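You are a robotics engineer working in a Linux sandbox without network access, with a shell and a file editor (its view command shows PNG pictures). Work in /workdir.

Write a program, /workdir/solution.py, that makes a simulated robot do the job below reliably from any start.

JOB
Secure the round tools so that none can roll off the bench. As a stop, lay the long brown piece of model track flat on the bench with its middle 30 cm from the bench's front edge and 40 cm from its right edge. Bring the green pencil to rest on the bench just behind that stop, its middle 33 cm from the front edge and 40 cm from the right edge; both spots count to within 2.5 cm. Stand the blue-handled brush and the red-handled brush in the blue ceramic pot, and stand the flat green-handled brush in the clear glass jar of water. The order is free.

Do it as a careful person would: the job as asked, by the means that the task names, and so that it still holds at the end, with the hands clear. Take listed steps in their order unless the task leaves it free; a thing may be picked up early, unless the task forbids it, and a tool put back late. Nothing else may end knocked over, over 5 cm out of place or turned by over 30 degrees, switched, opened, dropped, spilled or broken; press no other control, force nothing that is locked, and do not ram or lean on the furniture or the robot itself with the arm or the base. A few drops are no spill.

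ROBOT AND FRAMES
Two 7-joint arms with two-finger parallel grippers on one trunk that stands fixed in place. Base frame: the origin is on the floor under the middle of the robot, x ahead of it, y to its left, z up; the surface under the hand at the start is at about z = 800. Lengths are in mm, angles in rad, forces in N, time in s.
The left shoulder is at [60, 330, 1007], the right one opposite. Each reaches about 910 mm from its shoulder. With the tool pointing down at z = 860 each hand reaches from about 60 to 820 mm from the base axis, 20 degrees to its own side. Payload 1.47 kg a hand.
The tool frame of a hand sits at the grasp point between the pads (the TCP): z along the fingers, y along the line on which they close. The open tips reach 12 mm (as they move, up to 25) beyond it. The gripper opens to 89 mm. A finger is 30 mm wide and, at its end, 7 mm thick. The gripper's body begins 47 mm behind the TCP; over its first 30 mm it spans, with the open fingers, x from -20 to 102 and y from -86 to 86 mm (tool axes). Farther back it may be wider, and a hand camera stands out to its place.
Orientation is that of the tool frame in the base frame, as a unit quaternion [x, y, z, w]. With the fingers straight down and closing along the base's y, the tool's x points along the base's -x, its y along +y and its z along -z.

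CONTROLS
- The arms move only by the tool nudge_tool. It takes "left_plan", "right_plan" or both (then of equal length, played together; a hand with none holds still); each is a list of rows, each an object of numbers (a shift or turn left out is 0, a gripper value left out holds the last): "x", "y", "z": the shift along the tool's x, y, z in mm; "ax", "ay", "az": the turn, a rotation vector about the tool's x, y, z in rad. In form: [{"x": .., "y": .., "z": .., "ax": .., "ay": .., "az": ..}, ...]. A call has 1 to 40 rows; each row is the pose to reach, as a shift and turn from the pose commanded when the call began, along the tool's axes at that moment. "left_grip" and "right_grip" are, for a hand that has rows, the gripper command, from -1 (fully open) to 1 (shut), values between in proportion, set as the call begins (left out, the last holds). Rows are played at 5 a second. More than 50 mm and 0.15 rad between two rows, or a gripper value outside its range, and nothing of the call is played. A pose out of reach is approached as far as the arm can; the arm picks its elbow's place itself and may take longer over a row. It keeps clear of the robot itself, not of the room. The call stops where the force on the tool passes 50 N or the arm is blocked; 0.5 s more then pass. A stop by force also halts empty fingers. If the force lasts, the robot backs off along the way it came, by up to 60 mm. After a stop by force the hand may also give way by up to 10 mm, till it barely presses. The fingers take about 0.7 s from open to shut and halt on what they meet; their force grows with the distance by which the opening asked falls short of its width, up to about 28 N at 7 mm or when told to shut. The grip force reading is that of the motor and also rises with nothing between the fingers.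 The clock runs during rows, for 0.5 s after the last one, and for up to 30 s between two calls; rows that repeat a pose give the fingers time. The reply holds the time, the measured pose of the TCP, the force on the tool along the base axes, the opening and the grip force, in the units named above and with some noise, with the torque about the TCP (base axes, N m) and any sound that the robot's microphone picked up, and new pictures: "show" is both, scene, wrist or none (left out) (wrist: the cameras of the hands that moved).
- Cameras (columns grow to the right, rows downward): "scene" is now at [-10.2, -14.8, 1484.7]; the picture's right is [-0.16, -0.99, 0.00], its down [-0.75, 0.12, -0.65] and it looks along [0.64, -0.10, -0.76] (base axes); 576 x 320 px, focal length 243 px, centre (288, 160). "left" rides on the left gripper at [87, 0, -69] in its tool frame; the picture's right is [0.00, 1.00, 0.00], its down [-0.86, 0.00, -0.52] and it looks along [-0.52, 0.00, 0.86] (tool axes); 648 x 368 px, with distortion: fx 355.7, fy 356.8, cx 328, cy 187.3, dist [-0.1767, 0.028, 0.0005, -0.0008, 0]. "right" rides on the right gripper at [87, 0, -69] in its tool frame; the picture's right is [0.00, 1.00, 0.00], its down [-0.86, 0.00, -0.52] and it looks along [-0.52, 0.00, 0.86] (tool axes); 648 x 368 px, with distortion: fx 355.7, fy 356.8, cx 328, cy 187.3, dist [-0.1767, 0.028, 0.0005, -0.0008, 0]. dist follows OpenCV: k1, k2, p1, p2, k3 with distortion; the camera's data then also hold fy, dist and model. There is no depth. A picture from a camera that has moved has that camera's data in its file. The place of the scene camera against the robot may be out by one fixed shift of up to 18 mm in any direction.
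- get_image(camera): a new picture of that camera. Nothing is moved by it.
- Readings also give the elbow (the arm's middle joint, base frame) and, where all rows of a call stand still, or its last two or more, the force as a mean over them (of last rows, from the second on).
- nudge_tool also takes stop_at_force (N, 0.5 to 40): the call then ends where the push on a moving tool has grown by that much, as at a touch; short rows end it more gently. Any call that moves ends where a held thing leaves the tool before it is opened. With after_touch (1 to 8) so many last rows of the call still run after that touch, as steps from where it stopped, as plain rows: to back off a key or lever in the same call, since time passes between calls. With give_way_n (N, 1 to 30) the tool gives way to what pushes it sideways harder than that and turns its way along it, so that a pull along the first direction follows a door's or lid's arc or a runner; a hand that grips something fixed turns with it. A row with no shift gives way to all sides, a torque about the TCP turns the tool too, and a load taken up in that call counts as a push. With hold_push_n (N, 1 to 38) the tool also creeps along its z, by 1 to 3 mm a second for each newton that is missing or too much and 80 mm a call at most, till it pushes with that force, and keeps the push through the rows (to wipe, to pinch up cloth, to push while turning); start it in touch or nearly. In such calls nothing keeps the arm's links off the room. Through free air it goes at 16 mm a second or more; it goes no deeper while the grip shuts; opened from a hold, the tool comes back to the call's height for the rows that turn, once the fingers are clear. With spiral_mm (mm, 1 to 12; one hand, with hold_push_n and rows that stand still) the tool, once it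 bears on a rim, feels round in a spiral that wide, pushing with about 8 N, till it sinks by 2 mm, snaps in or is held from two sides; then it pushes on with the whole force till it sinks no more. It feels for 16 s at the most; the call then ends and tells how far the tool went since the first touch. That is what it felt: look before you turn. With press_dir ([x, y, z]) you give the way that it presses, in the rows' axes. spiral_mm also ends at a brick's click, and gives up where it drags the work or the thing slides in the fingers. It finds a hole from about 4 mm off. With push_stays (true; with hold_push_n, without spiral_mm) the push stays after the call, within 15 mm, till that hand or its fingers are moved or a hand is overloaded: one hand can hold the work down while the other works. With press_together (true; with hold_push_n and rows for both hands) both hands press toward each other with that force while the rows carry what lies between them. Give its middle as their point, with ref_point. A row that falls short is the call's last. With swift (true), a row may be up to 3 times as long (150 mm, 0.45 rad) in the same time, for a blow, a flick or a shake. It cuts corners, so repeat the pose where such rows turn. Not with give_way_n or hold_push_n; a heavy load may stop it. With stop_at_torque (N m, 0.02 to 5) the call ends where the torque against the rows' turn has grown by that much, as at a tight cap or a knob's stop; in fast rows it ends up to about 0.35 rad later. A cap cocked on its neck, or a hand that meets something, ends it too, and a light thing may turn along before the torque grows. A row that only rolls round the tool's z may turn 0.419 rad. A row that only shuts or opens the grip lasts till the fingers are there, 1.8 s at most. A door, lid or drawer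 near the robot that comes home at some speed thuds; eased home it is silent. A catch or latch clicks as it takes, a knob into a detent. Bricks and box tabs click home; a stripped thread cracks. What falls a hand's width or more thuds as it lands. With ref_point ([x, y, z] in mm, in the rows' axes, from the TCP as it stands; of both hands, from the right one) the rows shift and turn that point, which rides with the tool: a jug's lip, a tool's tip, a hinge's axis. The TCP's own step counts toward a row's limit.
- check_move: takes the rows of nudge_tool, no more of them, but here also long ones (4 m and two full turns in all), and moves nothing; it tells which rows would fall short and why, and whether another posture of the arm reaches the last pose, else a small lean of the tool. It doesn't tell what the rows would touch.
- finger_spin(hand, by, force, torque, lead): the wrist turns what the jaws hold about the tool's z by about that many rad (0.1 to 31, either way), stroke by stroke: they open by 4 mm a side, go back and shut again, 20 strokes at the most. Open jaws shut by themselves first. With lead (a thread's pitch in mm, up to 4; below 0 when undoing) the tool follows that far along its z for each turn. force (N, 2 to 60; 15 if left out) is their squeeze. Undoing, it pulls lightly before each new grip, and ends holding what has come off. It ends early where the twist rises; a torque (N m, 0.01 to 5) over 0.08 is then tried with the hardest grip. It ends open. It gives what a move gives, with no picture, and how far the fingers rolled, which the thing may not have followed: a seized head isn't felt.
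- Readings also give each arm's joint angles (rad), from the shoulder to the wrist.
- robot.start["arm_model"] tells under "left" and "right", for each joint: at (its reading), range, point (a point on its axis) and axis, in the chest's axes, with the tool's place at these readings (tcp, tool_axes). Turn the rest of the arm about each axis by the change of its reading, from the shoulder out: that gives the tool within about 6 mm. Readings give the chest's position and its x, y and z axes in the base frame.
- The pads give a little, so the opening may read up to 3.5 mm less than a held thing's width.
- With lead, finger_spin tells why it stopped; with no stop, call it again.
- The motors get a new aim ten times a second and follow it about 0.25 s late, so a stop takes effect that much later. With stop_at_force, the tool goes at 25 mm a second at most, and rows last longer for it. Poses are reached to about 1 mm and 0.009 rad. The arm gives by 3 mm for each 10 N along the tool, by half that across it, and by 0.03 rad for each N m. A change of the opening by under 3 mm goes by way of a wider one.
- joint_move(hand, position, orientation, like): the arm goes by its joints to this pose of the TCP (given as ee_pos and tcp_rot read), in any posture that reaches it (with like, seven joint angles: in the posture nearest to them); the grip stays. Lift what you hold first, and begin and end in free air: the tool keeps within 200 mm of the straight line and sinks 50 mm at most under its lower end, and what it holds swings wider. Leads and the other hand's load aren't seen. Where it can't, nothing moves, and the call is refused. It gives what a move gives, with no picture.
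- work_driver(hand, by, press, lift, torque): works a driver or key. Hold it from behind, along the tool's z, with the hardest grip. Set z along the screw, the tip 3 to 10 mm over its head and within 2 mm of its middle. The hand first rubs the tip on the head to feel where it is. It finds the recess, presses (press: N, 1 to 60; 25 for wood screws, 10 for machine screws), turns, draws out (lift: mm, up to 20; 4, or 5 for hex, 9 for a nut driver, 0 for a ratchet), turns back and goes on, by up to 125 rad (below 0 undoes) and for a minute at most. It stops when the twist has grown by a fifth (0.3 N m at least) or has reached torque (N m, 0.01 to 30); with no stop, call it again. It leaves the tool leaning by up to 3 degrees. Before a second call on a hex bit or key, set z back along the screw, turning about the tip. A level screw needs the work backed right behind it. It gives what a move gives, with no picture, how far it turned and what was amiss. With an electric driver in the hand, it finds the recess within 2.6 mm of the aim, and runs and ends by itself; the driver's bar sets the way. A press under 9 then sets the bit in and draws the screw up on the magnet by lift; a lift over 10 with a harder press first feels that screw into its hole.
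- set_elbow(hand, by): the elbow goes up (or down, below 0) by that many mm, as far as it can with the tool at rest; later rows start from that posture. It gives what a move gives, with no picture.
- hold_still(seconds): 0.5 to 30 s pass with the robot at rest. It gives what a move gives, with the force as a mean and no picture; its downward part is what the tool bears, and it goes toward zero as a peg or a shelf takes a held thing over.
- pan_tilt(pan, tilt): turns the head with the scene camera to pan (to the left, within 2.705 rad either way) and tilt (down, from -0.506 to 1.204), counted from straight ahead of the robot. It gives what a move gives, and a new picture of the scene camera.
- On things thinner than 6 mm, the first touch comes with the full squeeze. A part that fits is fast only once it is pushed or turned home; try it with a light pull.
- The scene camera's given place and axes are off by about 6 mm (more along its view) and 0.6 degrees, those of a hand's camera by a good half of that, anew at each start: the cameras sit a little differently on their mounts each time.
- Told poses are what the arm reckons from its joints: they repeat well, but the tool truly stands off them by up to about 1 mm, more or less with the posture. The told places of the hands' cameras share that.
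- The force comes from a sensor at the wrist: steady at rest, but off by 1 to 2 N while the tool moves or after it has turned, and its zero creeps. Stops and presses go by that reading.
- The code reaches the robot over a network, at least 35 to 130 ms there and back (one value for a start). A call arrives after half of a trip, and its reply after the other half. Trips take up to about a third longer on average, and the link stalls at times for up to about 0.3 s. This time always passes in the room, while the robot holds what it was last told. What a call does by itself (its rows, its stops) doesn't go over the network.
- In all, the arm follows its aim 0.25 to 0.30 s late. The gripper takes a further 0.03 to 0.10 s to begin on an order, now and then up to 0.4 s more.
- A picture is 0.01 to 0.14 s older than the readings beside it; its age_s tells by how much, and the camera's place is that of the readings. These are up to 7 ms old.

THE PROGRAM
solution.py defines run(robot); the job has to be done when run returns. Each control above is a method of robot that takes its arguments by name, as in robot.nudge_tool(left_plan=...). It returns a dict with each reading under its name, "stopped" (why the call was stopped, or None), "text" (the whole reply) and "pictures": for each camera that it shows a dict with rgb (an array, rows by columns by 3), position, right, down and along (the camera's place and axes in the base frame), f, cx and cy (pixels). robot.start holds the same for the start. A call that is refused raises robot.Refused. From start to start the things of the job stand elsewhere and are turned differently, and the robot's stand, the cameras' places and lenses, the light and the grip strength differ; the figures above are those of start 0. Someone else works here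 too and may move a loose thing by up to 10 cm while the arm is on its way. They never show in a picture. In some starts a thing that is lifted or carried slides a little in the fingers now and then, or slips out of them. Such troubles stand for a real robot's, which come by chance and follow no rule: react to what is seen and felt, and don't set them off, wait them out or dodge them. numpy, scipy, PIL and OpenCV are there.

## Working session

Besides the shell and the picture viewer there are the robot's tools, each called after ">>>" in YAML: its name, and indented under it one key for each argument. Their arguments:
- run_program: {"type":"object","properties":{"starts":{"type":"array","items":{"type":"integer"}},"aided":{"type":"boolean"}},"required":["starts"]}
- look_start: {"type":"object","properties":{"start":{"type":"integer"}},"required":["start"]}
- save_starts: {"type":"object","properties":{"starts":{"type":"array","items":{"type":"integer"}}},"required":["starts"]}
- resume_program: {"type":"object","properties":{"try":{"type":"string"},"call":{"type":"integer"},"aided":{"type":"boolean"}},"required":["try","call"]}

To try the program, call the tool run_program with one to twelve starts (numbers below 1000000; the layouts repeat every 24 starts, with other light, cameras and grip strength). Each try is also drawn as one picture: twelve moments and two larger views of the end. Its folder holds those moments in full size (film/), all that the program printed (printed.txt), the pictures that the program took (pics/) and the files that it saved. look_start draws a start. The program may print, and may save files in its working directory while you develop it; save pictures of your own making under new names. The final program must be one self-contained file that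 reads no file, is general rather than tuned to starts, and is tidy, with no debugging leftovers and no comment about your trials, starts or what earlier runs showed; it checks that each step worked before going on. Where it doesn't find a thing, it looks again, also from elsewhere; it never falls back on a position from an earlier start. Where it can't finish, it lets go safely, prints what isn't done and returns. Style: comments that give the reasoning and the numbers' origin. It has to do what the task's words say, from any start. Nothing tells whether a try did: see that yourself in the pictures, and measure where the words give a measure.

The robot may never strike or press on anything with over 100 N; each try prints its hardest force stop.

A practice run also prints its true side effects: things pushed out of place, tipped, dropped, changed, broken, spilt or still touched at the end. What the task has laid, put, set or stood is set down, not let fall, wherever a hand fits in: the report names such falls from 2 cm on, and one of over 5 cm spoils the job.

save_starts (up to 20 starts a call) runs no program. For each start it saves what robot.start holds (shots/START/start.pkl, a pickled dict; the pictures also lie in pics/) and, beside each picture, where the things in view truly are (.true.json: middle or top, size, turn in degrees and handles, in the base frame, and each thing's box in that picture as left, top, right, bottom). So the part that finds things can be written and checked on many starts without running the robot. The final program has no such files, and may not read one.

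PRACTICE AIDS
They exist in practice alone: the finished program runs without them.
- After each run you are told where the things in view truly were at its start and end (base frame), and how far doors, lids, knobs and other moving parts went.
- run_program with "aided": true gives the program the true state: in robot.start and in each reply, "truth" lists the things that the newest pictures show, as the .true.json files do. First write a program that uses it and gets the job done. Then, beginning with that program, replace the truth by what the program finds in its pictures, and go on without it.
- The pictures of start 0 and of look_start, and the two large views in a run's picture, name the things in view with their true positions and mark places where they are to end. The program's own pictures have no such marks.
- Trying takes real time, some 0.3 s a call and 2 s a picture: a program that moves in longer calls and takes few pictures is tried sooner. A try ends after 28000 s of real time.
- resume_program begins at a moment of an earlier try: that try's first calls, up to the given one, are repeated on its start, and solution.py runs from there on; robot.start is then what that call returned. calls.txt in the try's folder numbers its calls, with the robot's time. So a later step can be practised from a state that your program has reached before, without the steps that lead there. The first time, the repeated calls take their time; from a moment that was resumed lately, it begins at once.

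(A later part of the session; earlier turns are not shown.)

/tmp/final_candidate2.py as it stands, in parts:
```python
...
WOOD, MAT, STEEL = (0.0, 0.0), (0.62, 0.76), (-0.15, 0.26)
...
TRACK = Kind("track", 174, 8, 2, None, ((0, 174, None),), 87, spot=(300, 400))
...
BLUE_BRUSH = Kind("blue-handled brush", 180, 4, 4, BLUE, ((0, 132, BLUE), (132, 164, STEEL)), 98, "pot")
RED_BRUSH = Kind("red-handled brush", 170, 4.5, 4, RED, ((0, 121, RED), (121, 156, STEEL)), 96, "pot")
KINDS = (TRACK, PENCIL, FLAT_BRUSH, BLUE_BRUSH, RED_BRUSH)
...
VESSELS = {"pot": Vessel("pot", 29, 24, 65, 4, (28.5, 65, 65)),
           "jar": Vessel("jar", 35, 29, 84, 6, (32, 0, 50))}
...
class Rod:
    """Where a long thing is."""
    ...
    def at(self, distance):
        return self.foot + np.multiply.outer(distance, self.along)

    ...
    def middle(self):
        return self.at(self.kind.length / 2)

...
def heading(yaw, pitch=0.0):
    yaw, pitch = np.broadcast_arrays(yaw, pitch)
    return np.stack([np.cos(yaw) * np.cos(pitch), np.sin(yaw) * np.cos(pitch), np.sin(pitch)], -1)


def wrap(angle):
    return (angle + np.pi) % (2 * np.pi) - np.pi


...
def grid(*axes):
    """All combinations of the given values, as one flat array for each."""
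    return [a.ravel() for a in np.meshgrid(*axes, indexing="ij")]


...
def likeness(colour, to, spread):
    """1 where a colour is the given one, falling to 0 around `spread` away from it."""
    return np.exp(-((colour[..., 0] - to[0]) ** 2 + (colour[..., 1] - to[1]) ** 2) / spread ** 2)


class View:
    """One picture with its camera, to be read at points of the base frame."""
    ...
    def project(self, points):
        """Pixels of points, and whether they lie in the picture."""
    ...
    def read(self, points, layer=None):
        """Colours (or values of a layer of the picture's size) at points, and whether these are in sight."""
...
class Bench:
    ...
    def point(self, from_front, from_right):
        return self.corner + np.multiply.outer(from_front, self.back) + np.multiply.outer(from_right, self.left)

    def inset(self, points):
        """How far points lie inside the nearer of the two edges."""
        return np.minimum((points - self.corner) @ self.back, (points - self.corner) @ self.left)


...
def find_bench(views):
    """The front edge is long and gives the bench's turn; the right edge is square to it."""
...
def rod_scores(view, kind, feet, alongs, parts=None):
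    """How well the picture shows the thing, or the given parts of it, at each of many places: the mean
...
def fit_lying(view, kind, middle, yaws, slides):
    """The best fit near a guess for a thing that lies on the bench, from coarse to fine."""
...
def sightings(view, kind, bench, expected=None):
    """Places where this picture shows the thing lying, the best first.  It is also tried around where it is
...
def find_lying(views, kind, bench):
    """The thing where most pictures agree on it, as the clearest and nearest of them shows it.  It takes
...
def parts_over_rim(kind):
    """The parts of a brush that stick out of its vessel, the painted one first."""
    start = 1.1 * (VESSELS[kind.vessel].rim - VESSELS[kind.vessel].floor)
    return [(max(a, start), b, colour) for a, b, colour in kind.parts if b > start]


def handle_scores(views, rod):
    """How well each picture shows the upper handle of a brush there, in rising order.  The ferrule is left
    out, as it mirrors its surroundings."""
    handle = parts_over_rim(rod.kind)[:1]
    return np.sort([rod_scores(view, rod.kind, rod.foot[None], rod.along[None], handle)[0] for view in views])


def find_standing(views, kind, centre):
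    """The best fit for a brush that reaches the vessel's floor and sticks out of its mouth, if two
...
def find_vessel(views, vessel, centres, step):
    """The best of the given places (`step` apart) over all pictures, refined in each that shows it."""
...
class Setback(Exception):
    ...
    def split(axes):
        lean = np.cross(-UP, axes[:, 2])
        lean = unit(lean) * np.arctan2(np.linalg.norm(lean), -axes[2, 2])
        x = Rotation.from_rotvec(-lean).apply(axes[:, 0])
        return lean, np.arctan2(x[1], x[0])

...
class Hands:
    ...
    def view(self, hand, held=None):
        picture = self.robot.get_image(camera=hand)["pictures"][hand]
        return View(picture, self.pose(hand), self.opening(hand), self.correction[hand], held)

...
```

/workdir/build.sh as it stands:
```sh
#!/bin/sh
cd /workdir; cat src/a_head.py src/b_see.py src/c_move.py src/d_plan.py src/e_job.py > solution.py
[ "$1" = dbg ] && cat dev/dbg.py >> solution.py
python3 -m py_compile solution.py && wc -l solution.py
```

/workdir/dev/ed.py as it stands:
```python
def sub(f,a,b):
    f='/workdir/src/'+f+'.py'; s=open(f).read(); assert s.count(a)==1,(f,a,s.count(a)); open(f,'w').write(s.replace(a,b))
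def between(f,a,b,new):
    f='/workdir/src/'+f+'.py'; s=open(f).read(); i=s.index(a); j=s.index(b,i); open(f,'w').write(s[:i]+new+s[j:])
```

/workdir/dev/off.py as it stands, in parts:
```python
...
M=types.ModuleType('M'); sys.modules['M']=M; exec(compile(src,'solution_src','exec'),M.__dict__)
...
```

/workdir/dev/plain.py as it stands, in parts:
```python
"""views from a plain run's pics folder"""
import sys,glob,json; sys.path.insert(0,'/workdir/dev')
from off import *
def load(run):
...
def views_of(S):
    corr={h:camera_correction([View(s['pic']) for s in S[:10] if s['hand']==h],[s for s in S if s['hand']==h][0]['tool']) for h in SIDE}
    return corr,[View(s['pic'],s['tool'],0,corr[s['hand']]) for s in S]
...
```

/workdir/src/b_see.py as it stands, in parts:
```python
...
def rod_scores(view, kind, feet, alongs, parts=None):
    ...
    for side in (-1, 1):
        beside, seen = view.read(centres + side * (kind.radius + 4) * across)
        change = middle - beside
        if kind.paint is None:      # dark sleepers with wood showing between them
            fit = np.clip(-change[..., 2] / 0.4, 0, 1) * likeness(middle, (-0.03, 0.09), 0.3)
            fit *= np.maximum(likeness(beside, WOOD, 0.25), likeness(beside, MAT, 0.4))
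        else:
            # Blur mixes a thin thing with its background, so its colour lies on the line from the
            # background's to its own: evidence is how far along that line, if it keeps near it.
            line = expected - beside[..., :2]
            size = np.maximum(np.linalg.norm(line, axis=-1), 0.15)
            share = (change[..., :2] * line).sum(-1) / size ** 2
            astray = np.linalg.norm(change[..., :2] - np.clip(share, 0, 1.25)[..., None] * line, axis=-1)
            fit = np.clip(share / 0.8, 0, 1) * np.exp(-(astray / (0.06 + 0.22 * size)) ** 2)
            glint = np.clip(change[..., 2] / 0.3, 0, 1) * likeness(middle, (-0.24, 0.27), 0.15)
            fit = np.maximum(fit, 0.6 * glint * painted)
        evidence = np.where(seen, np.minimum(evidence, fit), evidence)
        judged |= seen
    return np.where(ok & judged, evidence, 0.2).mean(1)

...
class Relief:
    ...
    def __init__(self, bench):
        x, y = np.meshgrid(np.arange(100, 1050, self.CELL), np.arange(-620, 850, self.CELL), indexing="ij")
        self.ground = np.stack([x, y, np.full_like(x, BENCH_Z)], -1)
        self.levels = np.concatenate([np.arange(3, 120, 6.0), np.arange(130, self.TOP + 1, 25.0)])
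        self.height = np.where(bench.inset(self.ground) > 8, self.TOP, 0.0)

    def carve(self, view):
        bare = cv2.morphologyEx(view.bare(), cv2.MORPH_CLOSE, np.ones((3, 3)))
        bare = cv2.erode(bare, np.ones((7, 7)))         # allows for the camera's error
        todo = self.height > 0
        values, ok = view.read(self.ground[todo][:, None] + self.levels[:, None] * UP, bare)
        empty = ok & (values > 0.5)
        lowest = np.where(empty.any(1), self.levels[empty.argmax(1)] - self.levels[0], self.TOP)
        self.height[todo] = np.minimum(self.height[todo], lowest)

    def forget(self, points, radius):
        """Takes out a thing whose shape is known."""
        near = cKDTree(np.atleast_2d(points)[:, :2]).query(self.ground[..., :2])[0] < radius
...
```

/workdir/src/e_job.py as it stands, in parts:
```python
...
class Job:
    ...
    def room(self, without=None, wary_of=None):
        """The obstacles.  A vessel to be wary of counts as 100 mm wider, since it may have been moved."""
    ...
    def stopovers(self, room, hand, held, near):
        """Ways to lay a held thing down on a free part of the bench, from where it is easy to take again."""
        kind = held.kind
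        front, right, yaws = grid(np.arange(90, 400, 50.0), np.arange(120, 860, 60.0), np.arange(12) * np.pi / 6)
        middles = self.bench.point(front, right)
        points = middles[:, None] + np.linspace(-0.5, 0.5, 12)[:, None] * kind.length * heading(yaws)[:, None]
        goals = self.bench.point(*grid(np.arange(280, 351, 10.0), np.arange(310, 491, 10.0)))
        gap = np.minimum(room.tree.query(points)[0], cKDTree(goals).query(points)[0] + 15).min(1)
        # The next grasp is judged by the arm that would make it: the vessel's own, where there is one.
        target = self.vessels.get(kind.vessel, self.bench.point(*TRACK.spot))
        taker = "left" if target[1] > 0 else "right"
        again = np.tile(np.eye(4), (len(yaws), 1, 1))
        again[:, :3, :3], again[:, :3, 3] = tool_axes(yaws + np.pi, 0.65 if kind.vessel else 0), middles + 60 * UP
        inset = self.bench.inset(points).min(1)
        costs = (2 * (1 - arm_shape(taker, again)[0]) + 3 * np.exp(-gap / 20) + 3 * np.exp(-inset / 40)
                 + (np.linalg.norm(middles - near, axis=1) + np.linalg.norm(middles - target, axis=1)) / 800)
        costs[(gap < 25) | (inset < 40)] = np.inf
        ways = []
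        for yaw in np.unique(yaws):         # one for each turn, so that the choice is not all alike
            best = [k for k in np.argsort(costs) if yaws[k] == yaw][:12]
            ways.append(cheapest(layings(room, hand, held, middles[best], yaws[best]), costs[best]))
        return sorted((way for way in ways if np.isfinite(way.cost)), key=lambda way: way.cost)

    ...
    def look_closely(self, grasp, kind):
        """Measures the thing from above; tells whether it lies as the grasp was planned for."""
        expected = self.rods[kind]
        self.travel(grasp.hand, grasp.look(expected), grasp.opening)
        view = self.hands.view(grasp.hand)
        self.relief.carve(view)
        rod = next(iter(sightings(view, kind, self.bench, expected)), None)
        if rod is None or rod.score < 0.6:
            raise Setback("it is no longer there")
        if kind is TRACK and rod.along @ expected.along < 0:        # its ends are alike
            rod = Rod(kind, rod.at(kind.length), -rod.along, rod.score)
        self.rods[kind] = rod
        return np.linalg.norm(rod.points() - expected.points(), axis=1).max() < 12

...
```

>>> run_program:
  starts: [242,246,247,249,252,256]

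```text
start 242: the program ran to its end; ended at 383 s after 191 calls; force stops 0; side effects: none; picture: runs/020_start242/film.png
truly, at the start (base frame, mm): long model track middle [445.0, -144.0, 802.0], turned -90.0 degrees; hobby bench middle [718.0, 547.0, 400.0], turned -90.0 degrees; pencil middle [251.0, -88.0, 804.0], turned -90.0 degrees; round paintbrush middle [363.0, 22.0, 804.0], turned -35.0 degrees; stick pot middle [282.0, 337.0, 833.0], turned -60.0 degrees; stubby paintbrush middle [750.0, -105.0, 812.0], turned -90.0 degrees; flat paintbrush middle [711.0, 193.0, 806.0], turned -8.0 degrees; rinse jar middle [606.0, 98.0, 842.0], turned -67.0 degrees; left-hand brick wing wall middle [595.0, 426.0, 806.0], turned -87.0 degrees; mixing cup middle [715.0, 305.0, 823.0], turned -90.0 degrees; right-hand brick wing wall middle [590.0, 495.0, 806.0], turned -93.0 degrees; lid middle [835.0, 305.0, 887.0], turned -90.0 degrees
truly, at the end (base frame, mm): long model track middle [542.0, -47.0, 802.0], turned -90.0 degrees; hobby bench middle [718.0, 547.0, 400.0], turned -90.0 degrees; pencil middle [571.0, -50.0, 804.0], turned 90.0 degrees; round paintbrush middle [266.0, 363.0, 877.0], turned 122.0 degrees; stick pot middle [282.0, 337.0, 833.0], turned -60.0 degrees; stubby paintbrush middle [261.0, 355.0, 875.0], turned 123.0 degrees; flat paintbrush middle [611.0, 76.0, 884.0], turned 104.0 degrees; rinse jar middle [606.0, 98.0, 842.0], turned -67.0 degrees
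truly, parts that move: shaker cup slides from 0 (shut) to 4 (open) mm: -0 at the start, -0 to -0 on the way, -0 at the end; second bench drawer unit drawer slides from 0 (shut) to 475 (open) mm: 0 at the start, 0 to 0 on the way, 0 at the end
All five things are in place.

start 246: the program ran to its end; ended at 388 s after 190 calls; force stops 0; side effects: none; picture: runs/020_start246/film.png
truly, at the start (base frame, mm): long model track middle [357.0, -101.0, 802.0], turned -90.0 degrees; hobby bench middle [668.0, 547.0, 400.0], turned -90.0 degrees; pencil middle [273.0, -6.0, 804.0], turned -90.0 degrees; round paintbrush middle [246.0, -184.0, 804.0], turned -93.0 degrees; stick pot middle [318.0, 306.0, 833.0], turned -23.0 degrees; stubby paintbrush middle [700.0, -105.0, 812.0], turned -90.0 degrees; flat paintbrush middle [690.0, 235.0, 806.0], turned 13.0 degrees; rinse jar middle [736.0, 99.0, 842.0], turned -56.0 degrees; shaker cup middle [550.0, -370.0, 865.0], slid to -0.0 (shut 0.0, open 4.0); paint shaker middle [550.0, -370.0, 828.0], turned -90.0 degrees
truly, at the end (base frame, mm): long model track middle [489.0, -53.0, 802.0], turned 90.0 degrees; hobby bench middle [668.0, 547.0, 400.0], turned -90.0 degrees; pencil middle [520.0, -50.0, 804.0], turned -90.0 degrees; round paintbrush middle [303.0, 332.0, 878.0], turned 123.0 degrees; stick pot middle [318.0, 306.0, 833.0], turned -23.0 degrees; stubby paintbrush middle [299.0, 324.0, 875.0], turned 128.0 degrees; flat paintbrush middle [741.0, 77.0, 884.0], turned 107.0 degrees; rinse jar middle [736.0, 99.0, 842.0], turned -56.0 degrees; booth fan switch middle [656.0, 742.0, 1181.0], turned to -24.0 degrees (shut -24.0, open 24.0); booth light switch middle [670.0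, 688.0, 1181.0], turned to 24.0 degrees (shut -24.0, open 24.0)
truly, parts that move: shaker cup slides from 0 (shut) to 4 (open) mm: -0 at the start, -0 to -0 on the way, -0 at the end; booth light switch turns from -24 (shut) to 24 (open) degrees: 24 at the start, 24 to 24 on the way, 24 at the end; booth fan switch turns from -24 (shut) to 24 (open) degrees: -24 at the start, -24 to -24 on the way, -24 at the end; third bench drawer unit drawer slides from 0 (shut) to 475 (open) mm: 0 at the start, 0 to 0 on the way, 0 at the end; dial turns from 0 (shut) to 355 (open) degrees: 0 at the start, 0 to 0 on the way, 0 at the end; top left small parts cabinet drawer slides from 0 (shut) to 125 (open) mm: 0 at the start, 0 to 0 on the way, 0 at the end
All five things are in place.

start 247: the program ran to its end; ended at 420 s after 196 calls; force stops 0; side effects: none; picture: runs/020_start247/film.png
truly, at the start (base frame, mm): long model track middle [374.0, -129.0, 802.0], turned -90.0 degrees; hobby bench middle [668.0, 547.0, 400.0], turned -90.0 degrees; pencil middle [435.0, -132.0, 804.0], turned -90.0 degrees; round paintbrush middle [605.0, -21.0, 804.0], turned 116.0 degrees; stick pot middle [221.0, 46.0, 833.0], turned -54.0 degrees; stubby paintbrush middle [700.0, -105.0, 812.0], turned -90.0 degrees; flat paintbrush middle [501.0, 216.0, 806.0], turned 126.0 degrees; rinse jar middle [713.0, 104.0, 842.0], turned -81.0 degrees; shaker cup middle [550.0, -370.0, 865.0], slid to -0.0 (shut 0.0, open 4.0)
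truly, at the end (base frame, mm): long model track middle [490.0, -49.0, 802.0], turned 90.0 degrees; hobby bench middle [668.0, 547.0, 400.0], turned -90.0 degrees; pencil middle [520.0, -54.0, 804.0], turned -90.0 degrees; round paintbrush middle [238.0, 21.0, 878.0], turned -56.0 degrees; stick pot middle [221.0, 46.0, 833.0], turned -54.0 degrees; stubby paintbrush middle [235.0, 36.0, 880.0], turned -24.0 degrees; flat paintbrush middle [735.0, 104.0, 884.0], turned -179.0 degrees; rinse jar middle [713.0, 104.0, 842.0], turned -81.0 degrees
truly, parts that move: shaker cup slides from 0 (shut) to 4 (open) mm: -0 at the start, -0 to -0 on the way, -0 at the end; second bench drawer unit drawer slides from 0 (shut) to 475 (open) mm: 0 at the start, 0 to 0 on the way, 0 at the end; dial turns from 0 (shut) to 355 (open) degrees: 0 at the start, 0 to 0 on the way, 0 at the end
All five things are in place.

start 249: the program ran to its end; ended at 378 s after 191 calls; force stops 0; side effects: none; picture: runs/020_start249/film.png
truly, at the start (base frame, mm): long model track middle [392.0, -382.0, 802.0], turned -90.0 degrees; hobby bench middle [668.0, 547.0, 400.0], turned -90.0 degrees; pencil middle [473.0, -79.0, 804.0], turned -90.0 degrees; round paintbrush middle [224.0, -231.0, 804.0], turned 82.0 degrees; stick pot middle [354.0, 354.0, 833.0], turned 58.0 degrees; stubby paintbrush middle [700.0, -105.0, 812.0], turned -90.0 degrees; flat paintbrush middle [564.0, 164.0, 806.0], turned 3.0 degrees; rinse jar middle [572.0, 87.0, 842.0], turned -81.0 degrees; shaker cup middle [550.0, -370.0, 865.0], slid to -0.0 (shut 0.0, open 4.0)
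truly, at the end (base frame, mm): long model track middle [487.0, -47.0, 802.0], turned 90.0 degrees; hobby bench middle [668.0, 547.0, 400.0], turned -90.0 degrees; pencil middle [520.0, -50.0, 804.0], turned -90.0 degrees; round paintbrush middle [336.0, 378.0, 878.0], turned 122.0 degrees; stick pot middle [354.0, 354.0, 833.0], turned 58.0 degrees; stubby paintbrush middle [345.0, 380.0, 874.0], turned 117.0 degrees; flat paintbrush middle [593.0, 94.0, 884.0], turned -165.0 degrees; rinse jar middle [572.0, 87.0, 842.0], turned -81.0 degrees
truly, parts that move: shaker cup slides from 0 (shut) to 4 (open) mm: -0 at the start, -0 to -0 on the way, -0 at the end; second bench drawer unit drawer slides from 0 (shut) to 475 (open) mm: 0 at the start, 0 to 0 on the way, 0 at the end
All five things are in place.

start 252: the program ran to its end; ended at 375 s after 189 calls; force stops 0; side effects: none; picture: runs/020_start252/film.png
truly, at the start (base frame, mm): long model track middle [418.0, -282.0, 802.0], turned -90.0 degrees; hobby bench middle [718.0, 497.0, 400.0], turned -90.0 degrees; pencil middle [286.0, -41.0, 804.0], turned -90.0 degrees; round paintbrush middle [594.0, -243.0, 804.0], turned 152.0 degrees; stick pot middle [474.0, 305.0, 834.0], turned -4.0 degrees; stubby paintbrush middle [750.0, -155.0, 812.0], turned -90.0 degrees; flat paintbrush middle [614.0, 168.0, 806.0], turned -75.0 degrees; rinse jar middle [727.0, 5.0, 842.0], turned 31.0 degrees; shaker cup middle [600.0, -420.0, 865.0], slid to -0.0 (shut 0.0, open 4.0)
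truly, at the end (base frame, mm): long model track middle [540.0, -94.0, 802.0], turned 90.0 degrees; hobby bench middle [718.0, 497.0, 400.0], turned -90.0 degrees; pencil middle [571.0, -96.0, 804.0], turned 90.0 degrees; round paintbrush middle [471.0, 335.0, 879.0], turned 103.0 degrees; stick pot middle [474.0, 305.0, 834.0], turned -4.0 degrees; stubby paintbrush middle [498.0, 313.0, 877.0], turned 33.0 degrees; flat paintbrush middle [736.0, -16.0, 884.0], turned 121.0 degrees; rinse jar middle [727.0, 5.0, 842.0], turned 31.0 degrees
truly, parts that move: shaker cup slides from 0 (shut) to 4 (open) mm: -0 at the start, -0 to -0 on the way, -0 at the end; booth light switch turns from -24 (shut) to 24 (open) degrees: 24 at the start, 24 to 24 on the way, 24 at the end; second bench drawer unit drawer slides from 0 (shut) to 475 (open) mm: 0 at the start, 0 to 0 on the way, 0 at the end; third bench drawer unit drawer slides from 0 (shut) to 475 (open) mm: 0 at the start, 0 to 0 on the way, 0 at the end; dial turns from 0 (shut) to 355 (open) degrees: 0 at the start, 0 to 0 on the way, 0 at the end; second second small parts cabinet drawer slides from 0 (shut) to 125 (open) mm: 0 at the start, 0 to 0 on the way, 0 at the end; second left small parts cabinet drawer slides from 0 (shut) to 125 (open) mm: 0 at the start, 0 to 0 on the way, 0 at the end; third second small parts cabinet drawer slides from 0 (shut) to 125 (open) mm: 0 at the start, 0 to 0 on the way, 0 at the end
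All five things are in place.

start 256: the program ran to its end; ended at 1005 s after 456 calls; force stops 0; side effects: none; picture: runs/020_start256/film.png
truly, at the start (base frame, mm): long model track middle [405.0, -331.0, 802.0], turned -90.0 degrees; hobby bench middle [668.0, 547.0, 400.0], turned -90.0 degrees; pencil middle [484.0, 8.0, 804.0], turned -90.0 degrees; round paintbrush middle [302.0, -302.0, 804.0], turned -116.0 degrees; stick pot middle [216.0, 324.0, 833.0], turned 168.0 degrees; stubby paintbrush middle [700.0, -105.0, 812.0], turned -90.0 degrees; flat paintbrush middle [541.0, 241.0, 806.0], turned -10.0 degrees; rinse jar middle [709.0, 111.0, 842.0], turned -116.0 degrees; shaker cup middle [550.0, -370.0, 865.0], slid to -0.0 (shut 0.0, open 4.0); paint shaker middle [550.0, -370.0, 828.0], turned -90.0 degrees
truly, at the end (base frame, mm): long model track middle [492.0, -49.0, 802.0], turned 90.0 degrees; hobby bench middle [668.0, 547.0, 400.0], turned -90.0 degrees; pencil middle [521.0, -48.0, 804.0], turned -90.0 degrees; stick pot middle [216.0, 324.0, 833.0], turned 168.0 degrees; stubby paintbrush middle [191.0, 315.0, 875.0], turned -173.0 degrees; flat paintbrush middle [731.0, 109.0, 884.0], turned -179.0 degrees; rinse jar middle [709.0, 111.0, 842.0], turned -116.0 degrees
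truly, parts that move: shaker cup slides from 0 (shut) to 4 (open) mm: -0 at the start, -0 to -0 on the way, -0 at the end; second bench drawer unit drawer slides from 0 (shut) to 475 (open) mm: 0 at the start, 0 to 0 on the way, 0 at the end; dial turns from 0 (shut) to 355 (open) degrees: 0 at the start, 0 to 0 on the way, 0 at the end
The red-handled brush: it is no longer there.
The red-handled brush: it is no longer there.
The red-handled brush: it is no longer there.
The red-handled brush: it is no longer there.
The red-handled brush: it is no longer there.
The red-handled brush: it is no longer there.
All five things are in place.
```

```bash
cd /workdir && cat > /tmp/t5.py <<'EOF'
import sys; sys.path.insert(0,'/workdir/dev')
from plain import *
S=load('020_start256'); corr,V=views_of(S); b=find_bench(V[:10]); print(b.corner,len(S))
print(' '.join(f"{i}:{s['name'][:5]}{tuple(int(x) for x in V[i].eye[:3].round(-1)//10)}".replace(' ','') for i,s in enumerate(S) if 26<i<66))
ims=[S[i]['pic']['rgb'] for i in (-16,-15,-14,-13,-12,-11)]
Image.fromarray(np.vstack([np.hstack(ims[:3]),np.hstack(ims[3:])])).resize((1458,552)).save('/tmp/a.png')
EOF
python /tmp/t5.py
```

```text
[ 190.42 -449.55  800.  ] 161
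27:150_l(37,8,96) 28:158_l(34,37,107) 29:164_l(33,32,91) 30:169_l(19,38,116) 31:172_l(17,29,116) 32:174_l(26,26,116) 33:181_r(66,-1,102) 34:184_r(70,0,92) 35:197_r(61,15,102) 36:205_l(45,15,105) 37:211_l(71,4,116) 38:213_l(76,11,116) 39:215_l(71,18,116) 40:217_l(19,39,116) 41:219_l(17,29,116) 42:221_l(26,26,116) 43:224_l(25,13,118) 44:225_r(26,-38,117) 45:227_l(26,36,118) 46:228_r(24,-6,117) 47:230_l(47,35,116) 48:231_r(44,-6,116) 49:233_l(45,12,116) 50:234_r(45,-29,116) 51:236_l(63,33,115) 52:237_r(63,-34,115) 53:246_l(46,16,105) 54:252_l(71,4,116) 55:254_l(76,11,116) 56:256_l(71,18,116) 57:258_l(19,38,116) 58:260_l(17,29,116) 59:262_l(26,26,116) 60:264_l(25,13,118) 61:265_r(27,-38,117) 62:268_l(27,36,118) 63:269_r(24,-6,117) 64:271_l(47,35,116) 65:272_r(44,-6,116)
```

View /tmp/a.png

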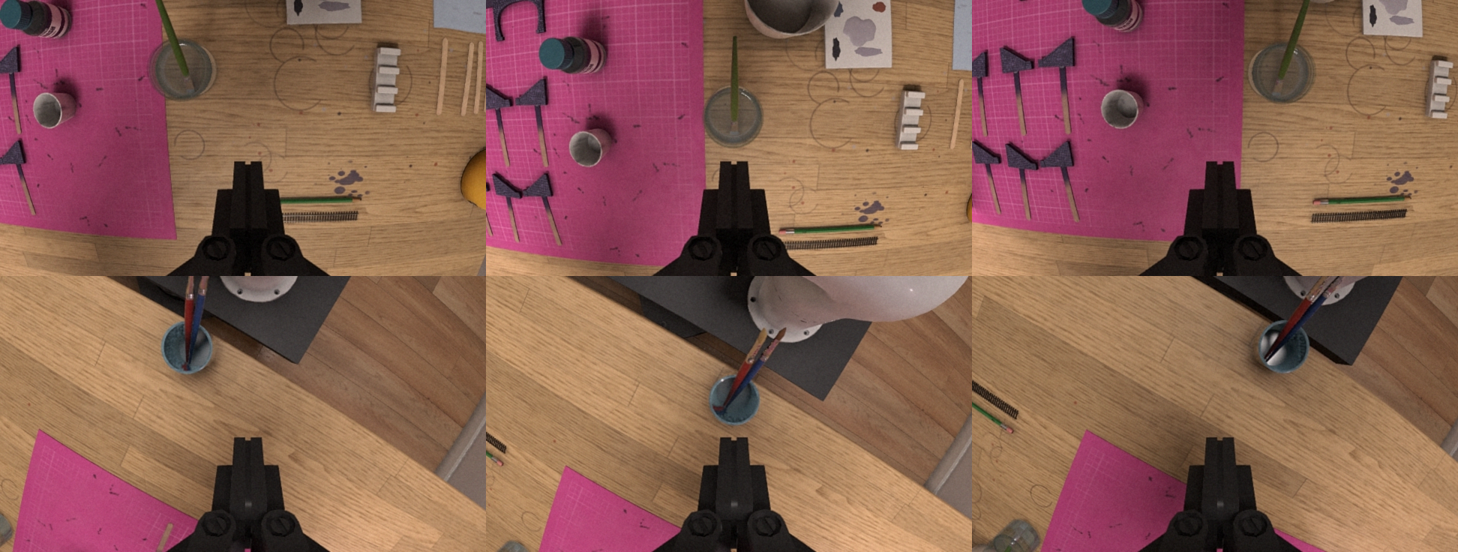

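```bash
cd /workdir && cat > /tmp/t6.py <<'EOF'
import sys; sys.path.insert(0,'/workdir/dev')
from plain import *
S=load('020_start256'); corr,V=views_of(S); b=find_bench(V[:10])
pot=find_vessel(V[37:53],VESSELS['pot'],b.point(*grid(np.arange(10,750,6.0),np.arange(10,1150,6.0))),6); print(pot)
for a in (37,54,71,len(S)-16):
    vs=V[a:a+16]
    for k in (RED_BRUSH,BLUE_BRUSH):
        l=find_lying(vs,k,b); u=find_standing(vs,k,pot)
        print(a,k.name[:4],'lying',l and (l.middle.round(),round(np.degrees(l.yaw)),round(float(l.score),2),handle_scores(vs,l)[::-1][:9]),'\n     up',u and (u.middle.round(),round(float(u.score),2),handle_scores(vs,u)[::-1][:9]))
vs=V[37:53]
for i,v in enumerate(vs):
    s=sightings(v,RED_BRUSH,b)
    if s: print(i,[(r.middle[:2].round().tolist(),round(float(r.score),2)) for r in s])
EOF
python /tmp/t6.py
```

```text
[216.66 322.9  800.  ]
37 red- lying (array([491., 156., 804.]), -180, 0.54, array([0.58, 0.46, 0.42, 0.39, 0.33, 0.25, 0.22, 0.2 , 0.2 ])) 
     up None
37 blue lying None 
     up (array([189., 323., 875.]), 0.57, array([0.81, 0.76, 0.74, 0.64, 0.64, 0.29, 0.2 , 0.2 , 0.2 ]))
54 red- lying (array([491., 155., 804.]), -180, 0.52, array([0.51, 0.48, 0.45, 0.38, 0.32, 0.3 , 0.29, 0.24, 0.2 ])) 
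     up None
54 blue lying None 
     up (array([192., 322., 872.]), 0.57, array([0.83, 0.82, 0.81, 0.77, 0.72, 0.31, 0.2 , 0.2 , 0.2 ]))
71 red- lying (array([492., 155., 804.]), -180, 0.52, array([0.55, 0.52, 0.44, 0.39, 0.35, 0.34, 0.34, 0.3 , 0.2 ])) 
     up None
71 blue lying None 
     up (array([191., 323., 879.]), 0.57, array([0.84, 0.78, 0.75, 0.64, 0.25, 0.2 , 0.2 , 0.2 , 0.2 ]))
145 red- lying None 
     up (array([195., 315., 871.]), 0.63, array([0.87, 0.8 , 0.77, 0.74, 0.72, 0.49, 0.2 , 0.2 , 0.2 ]))
145 blue lying None 
     up (array([187., 323., 877.]), 0.64, array([0.7 , 0.69, 0.68, 0.53, 0.2 , 0.2 , 0.2 , 0.2 , 0.2 ]))
3 [([494.0, 151.0], 0.53)]
8 [([494.0, 151.0], 0.52)]
12 [([491.0, 156.0], 0.54)]
14 [([490.0, 157.0], 0.49)]
```

```bash
cd /workdir && cat runs/01[0-6]_*/log.txt | grep "^= [a-z-]* \(brush \)\?mid" | grep -v STANDING | sed 's/^= \([a-z]*\).* s\([01]\.[0-9]*\).*/\1 \2/' | sort | uniq -c | awk '{if(n[$2]++<6) printf "%s %s(%s)  ",$2,$3,$1} END{print ""}'; cat > /tmp/t7.py <<'EOF'
import sys; sys.path.insert(0,'/workdir/dev')
from plain import *
S=load('020_start256'); corr,V=views_of(S); pot=np.array([216.7,322.9,800])
ref=find_standing(V[-16:],RED_BRUSH,pot); print(ref.foot,ref.along)
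hs=M.handle_scores
def spy(v,r):
    x=hs(v,r); print('   fit',r.foot.round(),r.along,round(float(r.score),2),x[::-1][:5]); return x
for a in (37,54,71):
    vs=V[a:a+16]; print(a,'ref',hs(vs,ref)[::-1][:5],np.sort([rod_scores(v,RED_BRUSH,ref.foot[None],ref.along[None],parts_over_rim(RED_BRUSH))[0] for v in vs])[::-1][:4])
    M.handle_scores=spy; find_standing(vs,RED_BRUSH,pot); M.handle_scores=hs
EOF
python /tmp/t7.py; head -30 dev/e_stand.py
```

```text
blue 0.80(4)  blue 0.82(4)  blue 0.85(2)  blue 0.86(14)  blue 0.87(9)  blue 0.88(14)  green 0.77(1)  green 0.80(4)  green 0.89(2)  green 0.90(1)  green 0.91(1)  green 0.92(10)  pencil 0.83(4)  pencil 0.87(4)  pencil 0.89(4)  pencil 0.91(13)  pencil 0.92(9)  pencil 0.93(2)  red 0.74(5)  red 0.75(1)  red 0.76(17)  red 0.77(17)  red 0.78(10)  red 0.79(45)  track 0.82(1)  track 0.85(2)  track 0.87(2)  track 0.88(2)  track 0.89(1)  track 0.90(2)  
[248.28 314.22 804.  ] [-0.62  0.01  0.78]
37 ref [0.2 0.2 0.2 0.2 0.2] [0.2 0.2 0.2 0.2]
   fit [227. 313. 804.] [0.05 0.1  0.99] 0.17 [0.58 0.23 0.01 0.01 0.  ]
54 ref [0.2 0.2 0.2 0.2 0.2] [0.2 0.2 0.2 0.2]
   fit [226. 313. 804.] [0.09 0.11 0.99] 0.14 [0.59 0.15 0.05 0.01 0.01]
71 ref [0.2 0.2 0.2 0.2 0.2] [0.2 0.2 0.2 0.2]
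   fit [227. 311. 804.] [0.05 0.11 0.99] 0.18 [0.58 0.24 0.01 0.   0.  ]
import sys,glob; sys.path.insert(0,'/workdir/dev')
from off import *
K={k.name:k for k in KINDS}
def load(first='009'):
    D=[]
    for run in sorted(glob.glob('/workdir/runs/0*/shots.pkl')):
        run=run.split('/')[-2]
        if run<first: continue
        S=shots(run); groups=[]; last=None
        for s in S:
            if s['ctx'][-1]=='spy': continue
            c=s['ctx'][-1]
            if c!=last: groups.append((c,[]))
            groups[-1][1].append(s); last=c
        for c,G in groups:
            if c not in('survey',) or not G[0]['truth']: continue
            T={t['name']:t for s in G for t in s['truth']}
            V=[View(s['pic'],s['tool'],s['opening'],s['corr']) for s in G]
            for k in KINDS:
                if k.vessel and NAME[k.vessel] in T and (c=='survey' or G[0]['truth'] and truth(G[0],k.vessel)):
                    cen=np.array([*T[NAME[k.vessel]]['centre'][:2],800.]); t=T.get(NAME[k.name])
                    st=t is not None and t['centre'][2]>860 and np.linalg.norm(np.array(t['centre'][:2])-cen[:2])<40
                    if c=='stand' and np.linalg.norm((G[0]['tool'][:3,3]-cen)[:2])>200: continue
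                    D.append((run,G[0]['n'],c,k,cen,V,t if st else None))
    return D
if __name__=='__main__':
    exec(open('/workdir/src/b_see.py').read().replace('if score > 0.5 else None',''),M.__dict__)
    D=load(sys.argv[1] if len(sys.argv)>1 else '010'); R={}
    for run,n,c,k,cen,V,t in D:
        r=M.find_standing(V,k,cen)
```

```bash
cd /workdir && cat > /tmp/t8.py <<'EOF'
import sys; sys.path.insert(0,'/workdir/dev')
from plain import *
S=load('020_start256'); corr,V=views_of(S)
def crop(i):
    c,r=V[i].project(np.array([205,323,880.]))[0].astype(int); im=np.pad(S[i]['pic']['rgb'],((90,90),(90,90),(0,0)))
    im=cv2.resize(im[r:r+180,c:c+180],(240,240)); cv2.putText(im,S[i]['name'][:3],(2,14),0,0.5,(255,255,0),1); return im
n=len(S)
Image.fromarray(np.vstack([np.hstack([crop(i) for i in row]) for row in ((30,31,40,41,42),(n-47,n-46,n-30,n-29,n-12))])).save('/tmp/a.png')
print([ (S[i]['name'],V[i].eye.round().tolist()) for i in range(33,37)]); print([(S[i]['name'],V[i].eye.round().tolist()) for i in range(n-24,n-15)])
EOF
python /tmp/t8.py
```

```text
[('181_right', [658.0, -5.0, 1018.0]), ('184_right', [701.0, -4.0, 921.0]), ('197_right', [610.0, 151.0, 1021.0]), ('205_left', [453.0, 152.0, 1054.0])]
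[('440_right', [627.0, -338.0, 1149.0]), ('449_left', [462.0, 156.0, 1056.0]), ('452_left', [501.0, 155.0, 964.0]), ('459_left', [351.0, 308.0, 1069.0]), ('464_left', [336.0, 345.0, 910.0]), ('470_left', [188.0, 385.0, 1162.0]), ('472_left', [171.0, 292.0, 1161.0]), ('474_left', [258.0, 263.0, 1162.0]), ('478_left', [705.0, 36.0, 1159.0])]
```

View /tmp/a.png

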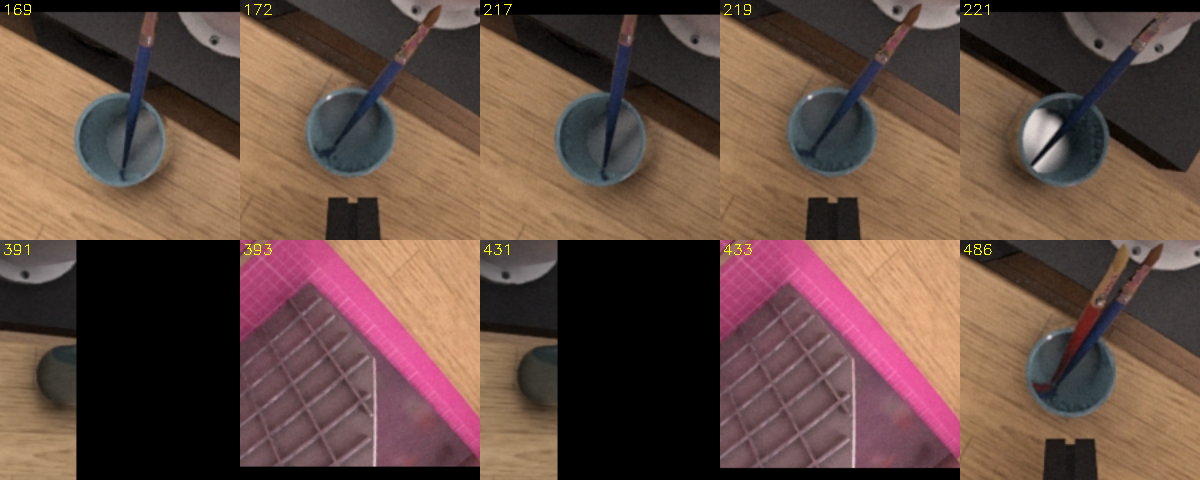

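```bash
cd /workdir && cat > /tmp/t9.py <<'EOF'
import sys; sys.path.insert(0,'/workdir/dev')
from plain import *
S=load('020_start256'); corr,V=views_of(S); b=find_bench(V[:10]); n=len(S)
I=(35,36,n-23)
Image.fromarray(np.hstack([S[i]['pic']['rgb'][:,130:530] for i in I])).save('/tmp/a.png')
for i in I+(53,70,n-22):
    v=V[i]; e=Rod(RED_BRUSH,np.array([576,156,804.]),heading(np.pi)); s=sightings(v,RED_BRUSH,b,e)
    print(S[i]['name'],[(r.middle[:2].round().tolist(),round(np.degrees(r.yaw)),round(float(r.score),2)) for r in s[:2]])
v=V[36]; r=sightings(v,RED_BRUSH,b,e)[0]
for d in (20,50,80,110,140):
    print(d,v.read(r.at(d)+np.outer([-8.5,0,8.5],[0,1,0]))[0].round(2).tolist())
EOF
python /tmp/t9.py | sed 's/\(\.[0-9][0-9]\)[0-9]*/\1/g'
```

```text
197_right [([483.0, 155.0], -179, 0.64), ([484.0, 154.0], -179, 0.62)]
205_left []
449_left []
246_left []
287_left []
452_left []Traceback (most recent call last):
  File "/tmp/t9.py", line 9, in <module>
    v=V[36]; r=sightings(v,RED_BRUSH,b,e)[0]
               ~~~~~~~~~~~~~~~~~~~~~~~~~~^^^
IndexError: list index out of range
```

View /tmp/a.png

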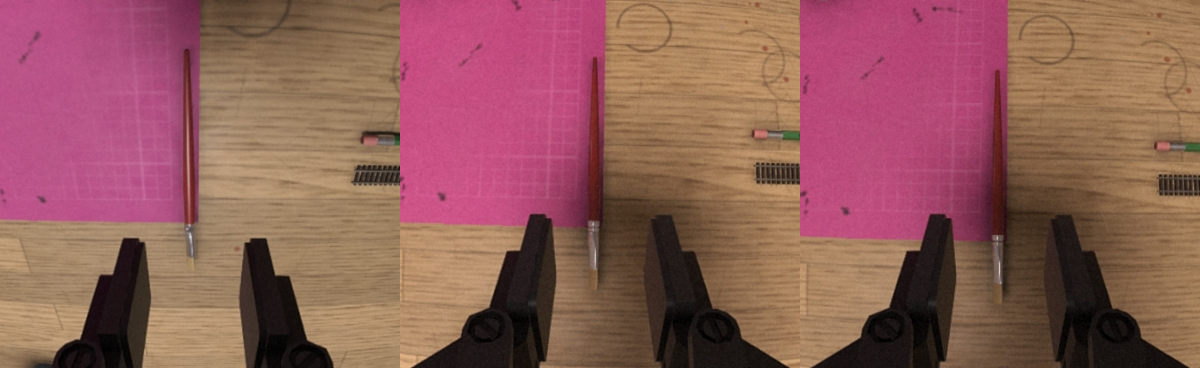

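```bash
cd /workdir; cat > /tmp/t10.py <<'EOF'
import sys; sys.path.insert(0,'/workdir/dev')
from plain import *
S=load('020_start256'); corr,V=views_of(S); b=find_bench(V[:10]); n=len(S)
for i in (35,36,53,70,n-23,n-22):
    s=S[i]; v=View(s['pic'],s['tool'],33,corr[s['hand']])
    r=max((fit_lying(v,RED_BRUSH,np.array([488,y,804.]),[np.pi],np.arange(-30,31,3.)) for y in (150,156,162)),key=lambda r:r.score)
    print(s['name'],r.middle[:2].round(),round(float(r.score),2),[round(float(rod_scores(v,RED_BRUSH,r.foot[None],r.along[None],[p])[0]),2) for p in RED_BRUSH.parts])
    if i in (36,53):
        for d in (10,40,70,100,140):
            print('   ',d,np.array2string(v.read(r.at(d)+np.outer([-8.5,0,8.5],[0,1,0]))[0],precision=2).replace('\n',''))
EOF
python /tmp/t10.py
```

```text
197_right [484. 154.] 0.8 [0.79, 0.85]
205_left [493. 156.] 0.53 [0.46, 0.77]
    10 [[ 0.16  0.18 -0.08] [ 0.8   0.35 -0.79] [ 0.66  0.81 -0.12]]
    40 [[ 0.1   0.1  -0.16] [ 0.78  0.3  -0.7 ] [ 0.64  0.78 -0.13]]
    70 [[ 0.03  0.06 -0.14] [ 0.73  0.21 -0.8 ] [ 0.59  0.73 -0.25]]
    100 [[ 0.02  0.03 -0.57] [ 0.67  0.26 -0.97] [ 0.65  0.76 -0.56]]
    140 [[ 0.02  0.05 -0.76] [-0.09  0.24 -0.08] [ 0.01  0.04 -0.51]]
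246_left [492. 155.] 0.53 [0.45, 0.79]
    10 [[ 0.19  0.17 -0.14] [ 0.78  0.31 -0.76] [ 0.65  0.8  -0.11]]
    40 [[ 0.07  0.08 -0.19] [ 0.73  0.25 -0.72] [ 0.62  0.77 -0.18]]
    70 [[ 0.04  0.04 -0.35] [ 0.72  0.18 -0.85] [ 0.62  0.75 -0.38]]
    100 [[ 0.04 -0.01 -0.81] [ 0.64  0.19 -1.06] [ 0.67  0.78 -0.74]]
    140 [[-0.01  0.02 -0.66] [-0.12  0.27  0.15] [-0.01  0.06 -0.43]]
287_left [491. 155.] 0.52 [0.42, 0.84]
449_left [492. 155.] 0.6 [0.52, 0.84]
452_left [490. 156.] 0.61 [0.64, 0.52]
```

```bash
cd /workdir && cat > dev/e_reg.py <<'EOF'
"""first-survey finds of all plain/dbg runs with the current src -> pickle; compare two pickles"""
import sys,glob,pickle; sys.path.insert(0,'/workdir/dev')
from plain import *
from multiprocessing import Pool
def one(run):
    S=load(run)[:10]; corr,V=views_of(S); b=find_bench(V)
    if b is None: return run,{}
    return run,{k.name:(r and (r.middle[:2],r.yaw,float(r.score))) for k in KINDS for r in [find_lying(V,k,b)]}
if sys.argv[1]=='cmp':
    A,B=(dict(pickle.load(open(f,'rb'))) for f in sys.argv[2:4])
    for k in KINDS:
        d=[];
        for run in A:
            a,b=A[run].get(k.name),B[run].get(k.name)
            if (a is None)!=(b is None) or a and (np.linalg.norm(a[0]-b[0])>6 or (k is not TRACK and abs(wrap(a[1]-b[1]))>.1)): print('  diff',run,k.name,a,b)
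            if a and b: d.append((a[2],b[2]))
        d=np.array(d); print(k.name,len(d),'min',d.min(0),'mean',d.mean(0))
else:
    runs=[r.split('/')[-1] for r in sorted(glob.glob('/workdir/runs/0*')) if r.split('/')[-1][:3] in ('015','016','017','019','020')]
    pickle.dump(Pool(4).map(one,runs),open(sys.argv[1],'wb'))
EOF
nproc; time python dev/e_reg.py /tmp/reg_a.pkl && cat > /tmp/e7.py <<'EOF'
from ed import *
sub('b_see','''            # background's to its own: evidence is how far along that line, if it keeps near it.
            line = expected - beside[..., :2]
''','''            # background's to its own: evidence is how far along that line, if it keeps near it.
            # Its own colour takes on a fifth of the background's, which shows on the pink mat.
            line = expected - 0.8 * beside[..., :2]
''')
sub('b_see','''        self.height = np.where(bench.inset(self.ground) > 8, self.TOP, 0.0)
''','''        self.height = np.where(bench.inset(self.ground) > 8, self.TOP, 0.0)
        self.mat = np.zeros(x.shape, bool)              # where the cutting mat covers the bench
''')
sub('b_see','''        self.height[todo] = np.minimum(self.height[todo], lowest)
''','''        self.height[todo] = np.minimum(self.height[todo], lowest)
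        colour, ok = view.read(self.ground)
        self.mat |= ok & (likeness(colour, MAT, 0.25) > 0.4)
''')
sub('e_job','''        gap = np.minimum(room.tree.query(points)[0], cKDTree(goals).query(points)[0] + 15).min(1)
''','''        # Not on the mat: red shows badly against it, and the fingers could pinch its edge.
        gap = np.min([room.tree.query(points)[0], cKDTree(goals).query(points)[0] + 15,
                      cKDTree(self.relief.ground[self.relief.mat]).query(points)[0]], axis=(0, 2))
''')
sub('e_job','if rod is None or rod.score < 0.6:','if rod is None or rod.score < 0.5:')
EOF
PYTHONPATH=dev python /tmp/e7.py && python dev/e_reg.py /tmp/reg_b.pkl && python dev/e_reg.py cmp /tmp/reg_a.pkl /tmp/reg_b.pkl; python /tmp/t10.py | grep -v "^ "; python -c "
from scipy.spatial import cKDTree; import numpy as np; print(cKDTree(np.zeros((0,3))).query(np.zeros((2,2,3)))[0])"
```

```text
2
track 28 min [0.82 0.82] mean [0.95 0.95]
pencil 28 min [0.86 0.87] mean [0.96 0.96]
green-handled brush 28 min [0.92 0.91] mean [0.95 0.95]
blue-handled brush 28 min [0.8  0.79] mean [0.9 0.9]
  diff 017_start15 red-handled brush None (array([704.12, -70.11]), np.float64(-1.461167063107504), 0.7842904023978358)
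red-handled brush 21 min [0.72 0.74] mean [0.79 0.8 ]
197_right [483. 154.] 0.82 [0.85, 0.71]
205_left [493. 155.] 0.79 [0.78, 0.83]
246_left [492. 155.] 0.79 [0.79, 0.79]
287_left [492. 155.] 0.83 [0.82, 0.84]
449_left [492. 155.] 0.81 [0.8, 0.84]
452_left [493. 155.] 0.76 [0.83, 0.52]
[[inf inf]
 [inf inf]]
real	1m37.516s
user	3m1.663s
sys	0m11.128s
```

```bash
cd /workdir && cat > /tmp/t11.py <<'EOF'
import sys,pickle,glob; sys.path.insert(0,'/workdir/dev')
from plain import *
from multiprocessing import Pool
B=dict(pickle.load(open('/tmp/reg_b.pkl','rb')))
def one(run):
    S=load(run); corr,V=views_of(S[:18]); b=find_bench(V[:10]); o=run[4:]
    if B[run]['red-handled brush'] is None:
        o+=' red in '+' '.join(f"{i}:{r.score:.2f}" for i,v in enumerate(V) for r in sightings(v,RED_BRUSH,b)[:1])
    # final check: last 16 (or 24) pictures
    E=[View(s['pic'],s['tool'],0,corr[s['hand']]) for s in S[-16:]]
    ev=b.point(*grid(np.arange(10,750,6.0),np.arange(10,1150,6.0)))
    C={n:find_vessel(E,v,ev,6) for n,v in VESSELS.items()}
    o+=' | stand '+' '.join(f"{handle_scores(E,u)[-2]:.2f}" if u else 'None' for k in KINDS[2:] for u in [find_standing(E,k,C[k.vessel])])
    return o
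print('\n'.join(Pool(2).map(one,[r for r in B if r[:3]>='016'])))
EOF
python /tmp/t11.py
```

```text
start101 | stand 0.86 0.91 0.96
start72 | stand 0.63 0.86 0.90
start73 | stand 0.66 0.85 0.90
start75 | stand 0.58 0.94 0.94
start76 | stand 0.61 0.87 0.96
start83 | stand 0.73 0.90 0.95
start12 | stand 0.57 0.86 0.93
start13 red in 6:0.80 7:0.68 10:0.80 11:0.76 14:0.82 15:0.73 | stand 0.72 0.88 0.89
start14 | stand 0.89 0.87 0.93
start15 | stand 0.65 0.90 0.93
start16 | stand 0.70 0.91 0.82
start17 | stand 0.68 0.89 0.92
start18 red in 6:0.78 7:0.65 10:0.80 11:0.76 14:0.81 15:0.69 | stand 0.63 0.93 0.94
start19 | stand 0.70 0.91 0.90
start20 | stand 0.85 0.94 0.91
start21 red in 6:0.78 7:0.69 10:0.79 11:0.77 14:0.81 15:0.69 | stand 0.68 0.83 0.94
start22 red in 6:0.80 7:0.68 10:0.80 11:0.79 14:0.80 15:0.73 | stand 0.75 0.92 0.88
start23 | stand 0.59 0.90 0.88
start242 | stand 0.81 0.91 0.88
start246 | stand 0.72 0.92 0.90
start247 | stand 0.59 0.92 0.88
start249 | stand 0.87 0.93 0.95
start252 | stand 0.56 0.92 0.82
start256 | stand 0.58 0.73 0.80
```

```bash
cd /workdir && ./build.sh && awk 'length>120' solution.py; cp solution.py /tmp/final_candidate3.py
```

```text
1458 solution.py
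```

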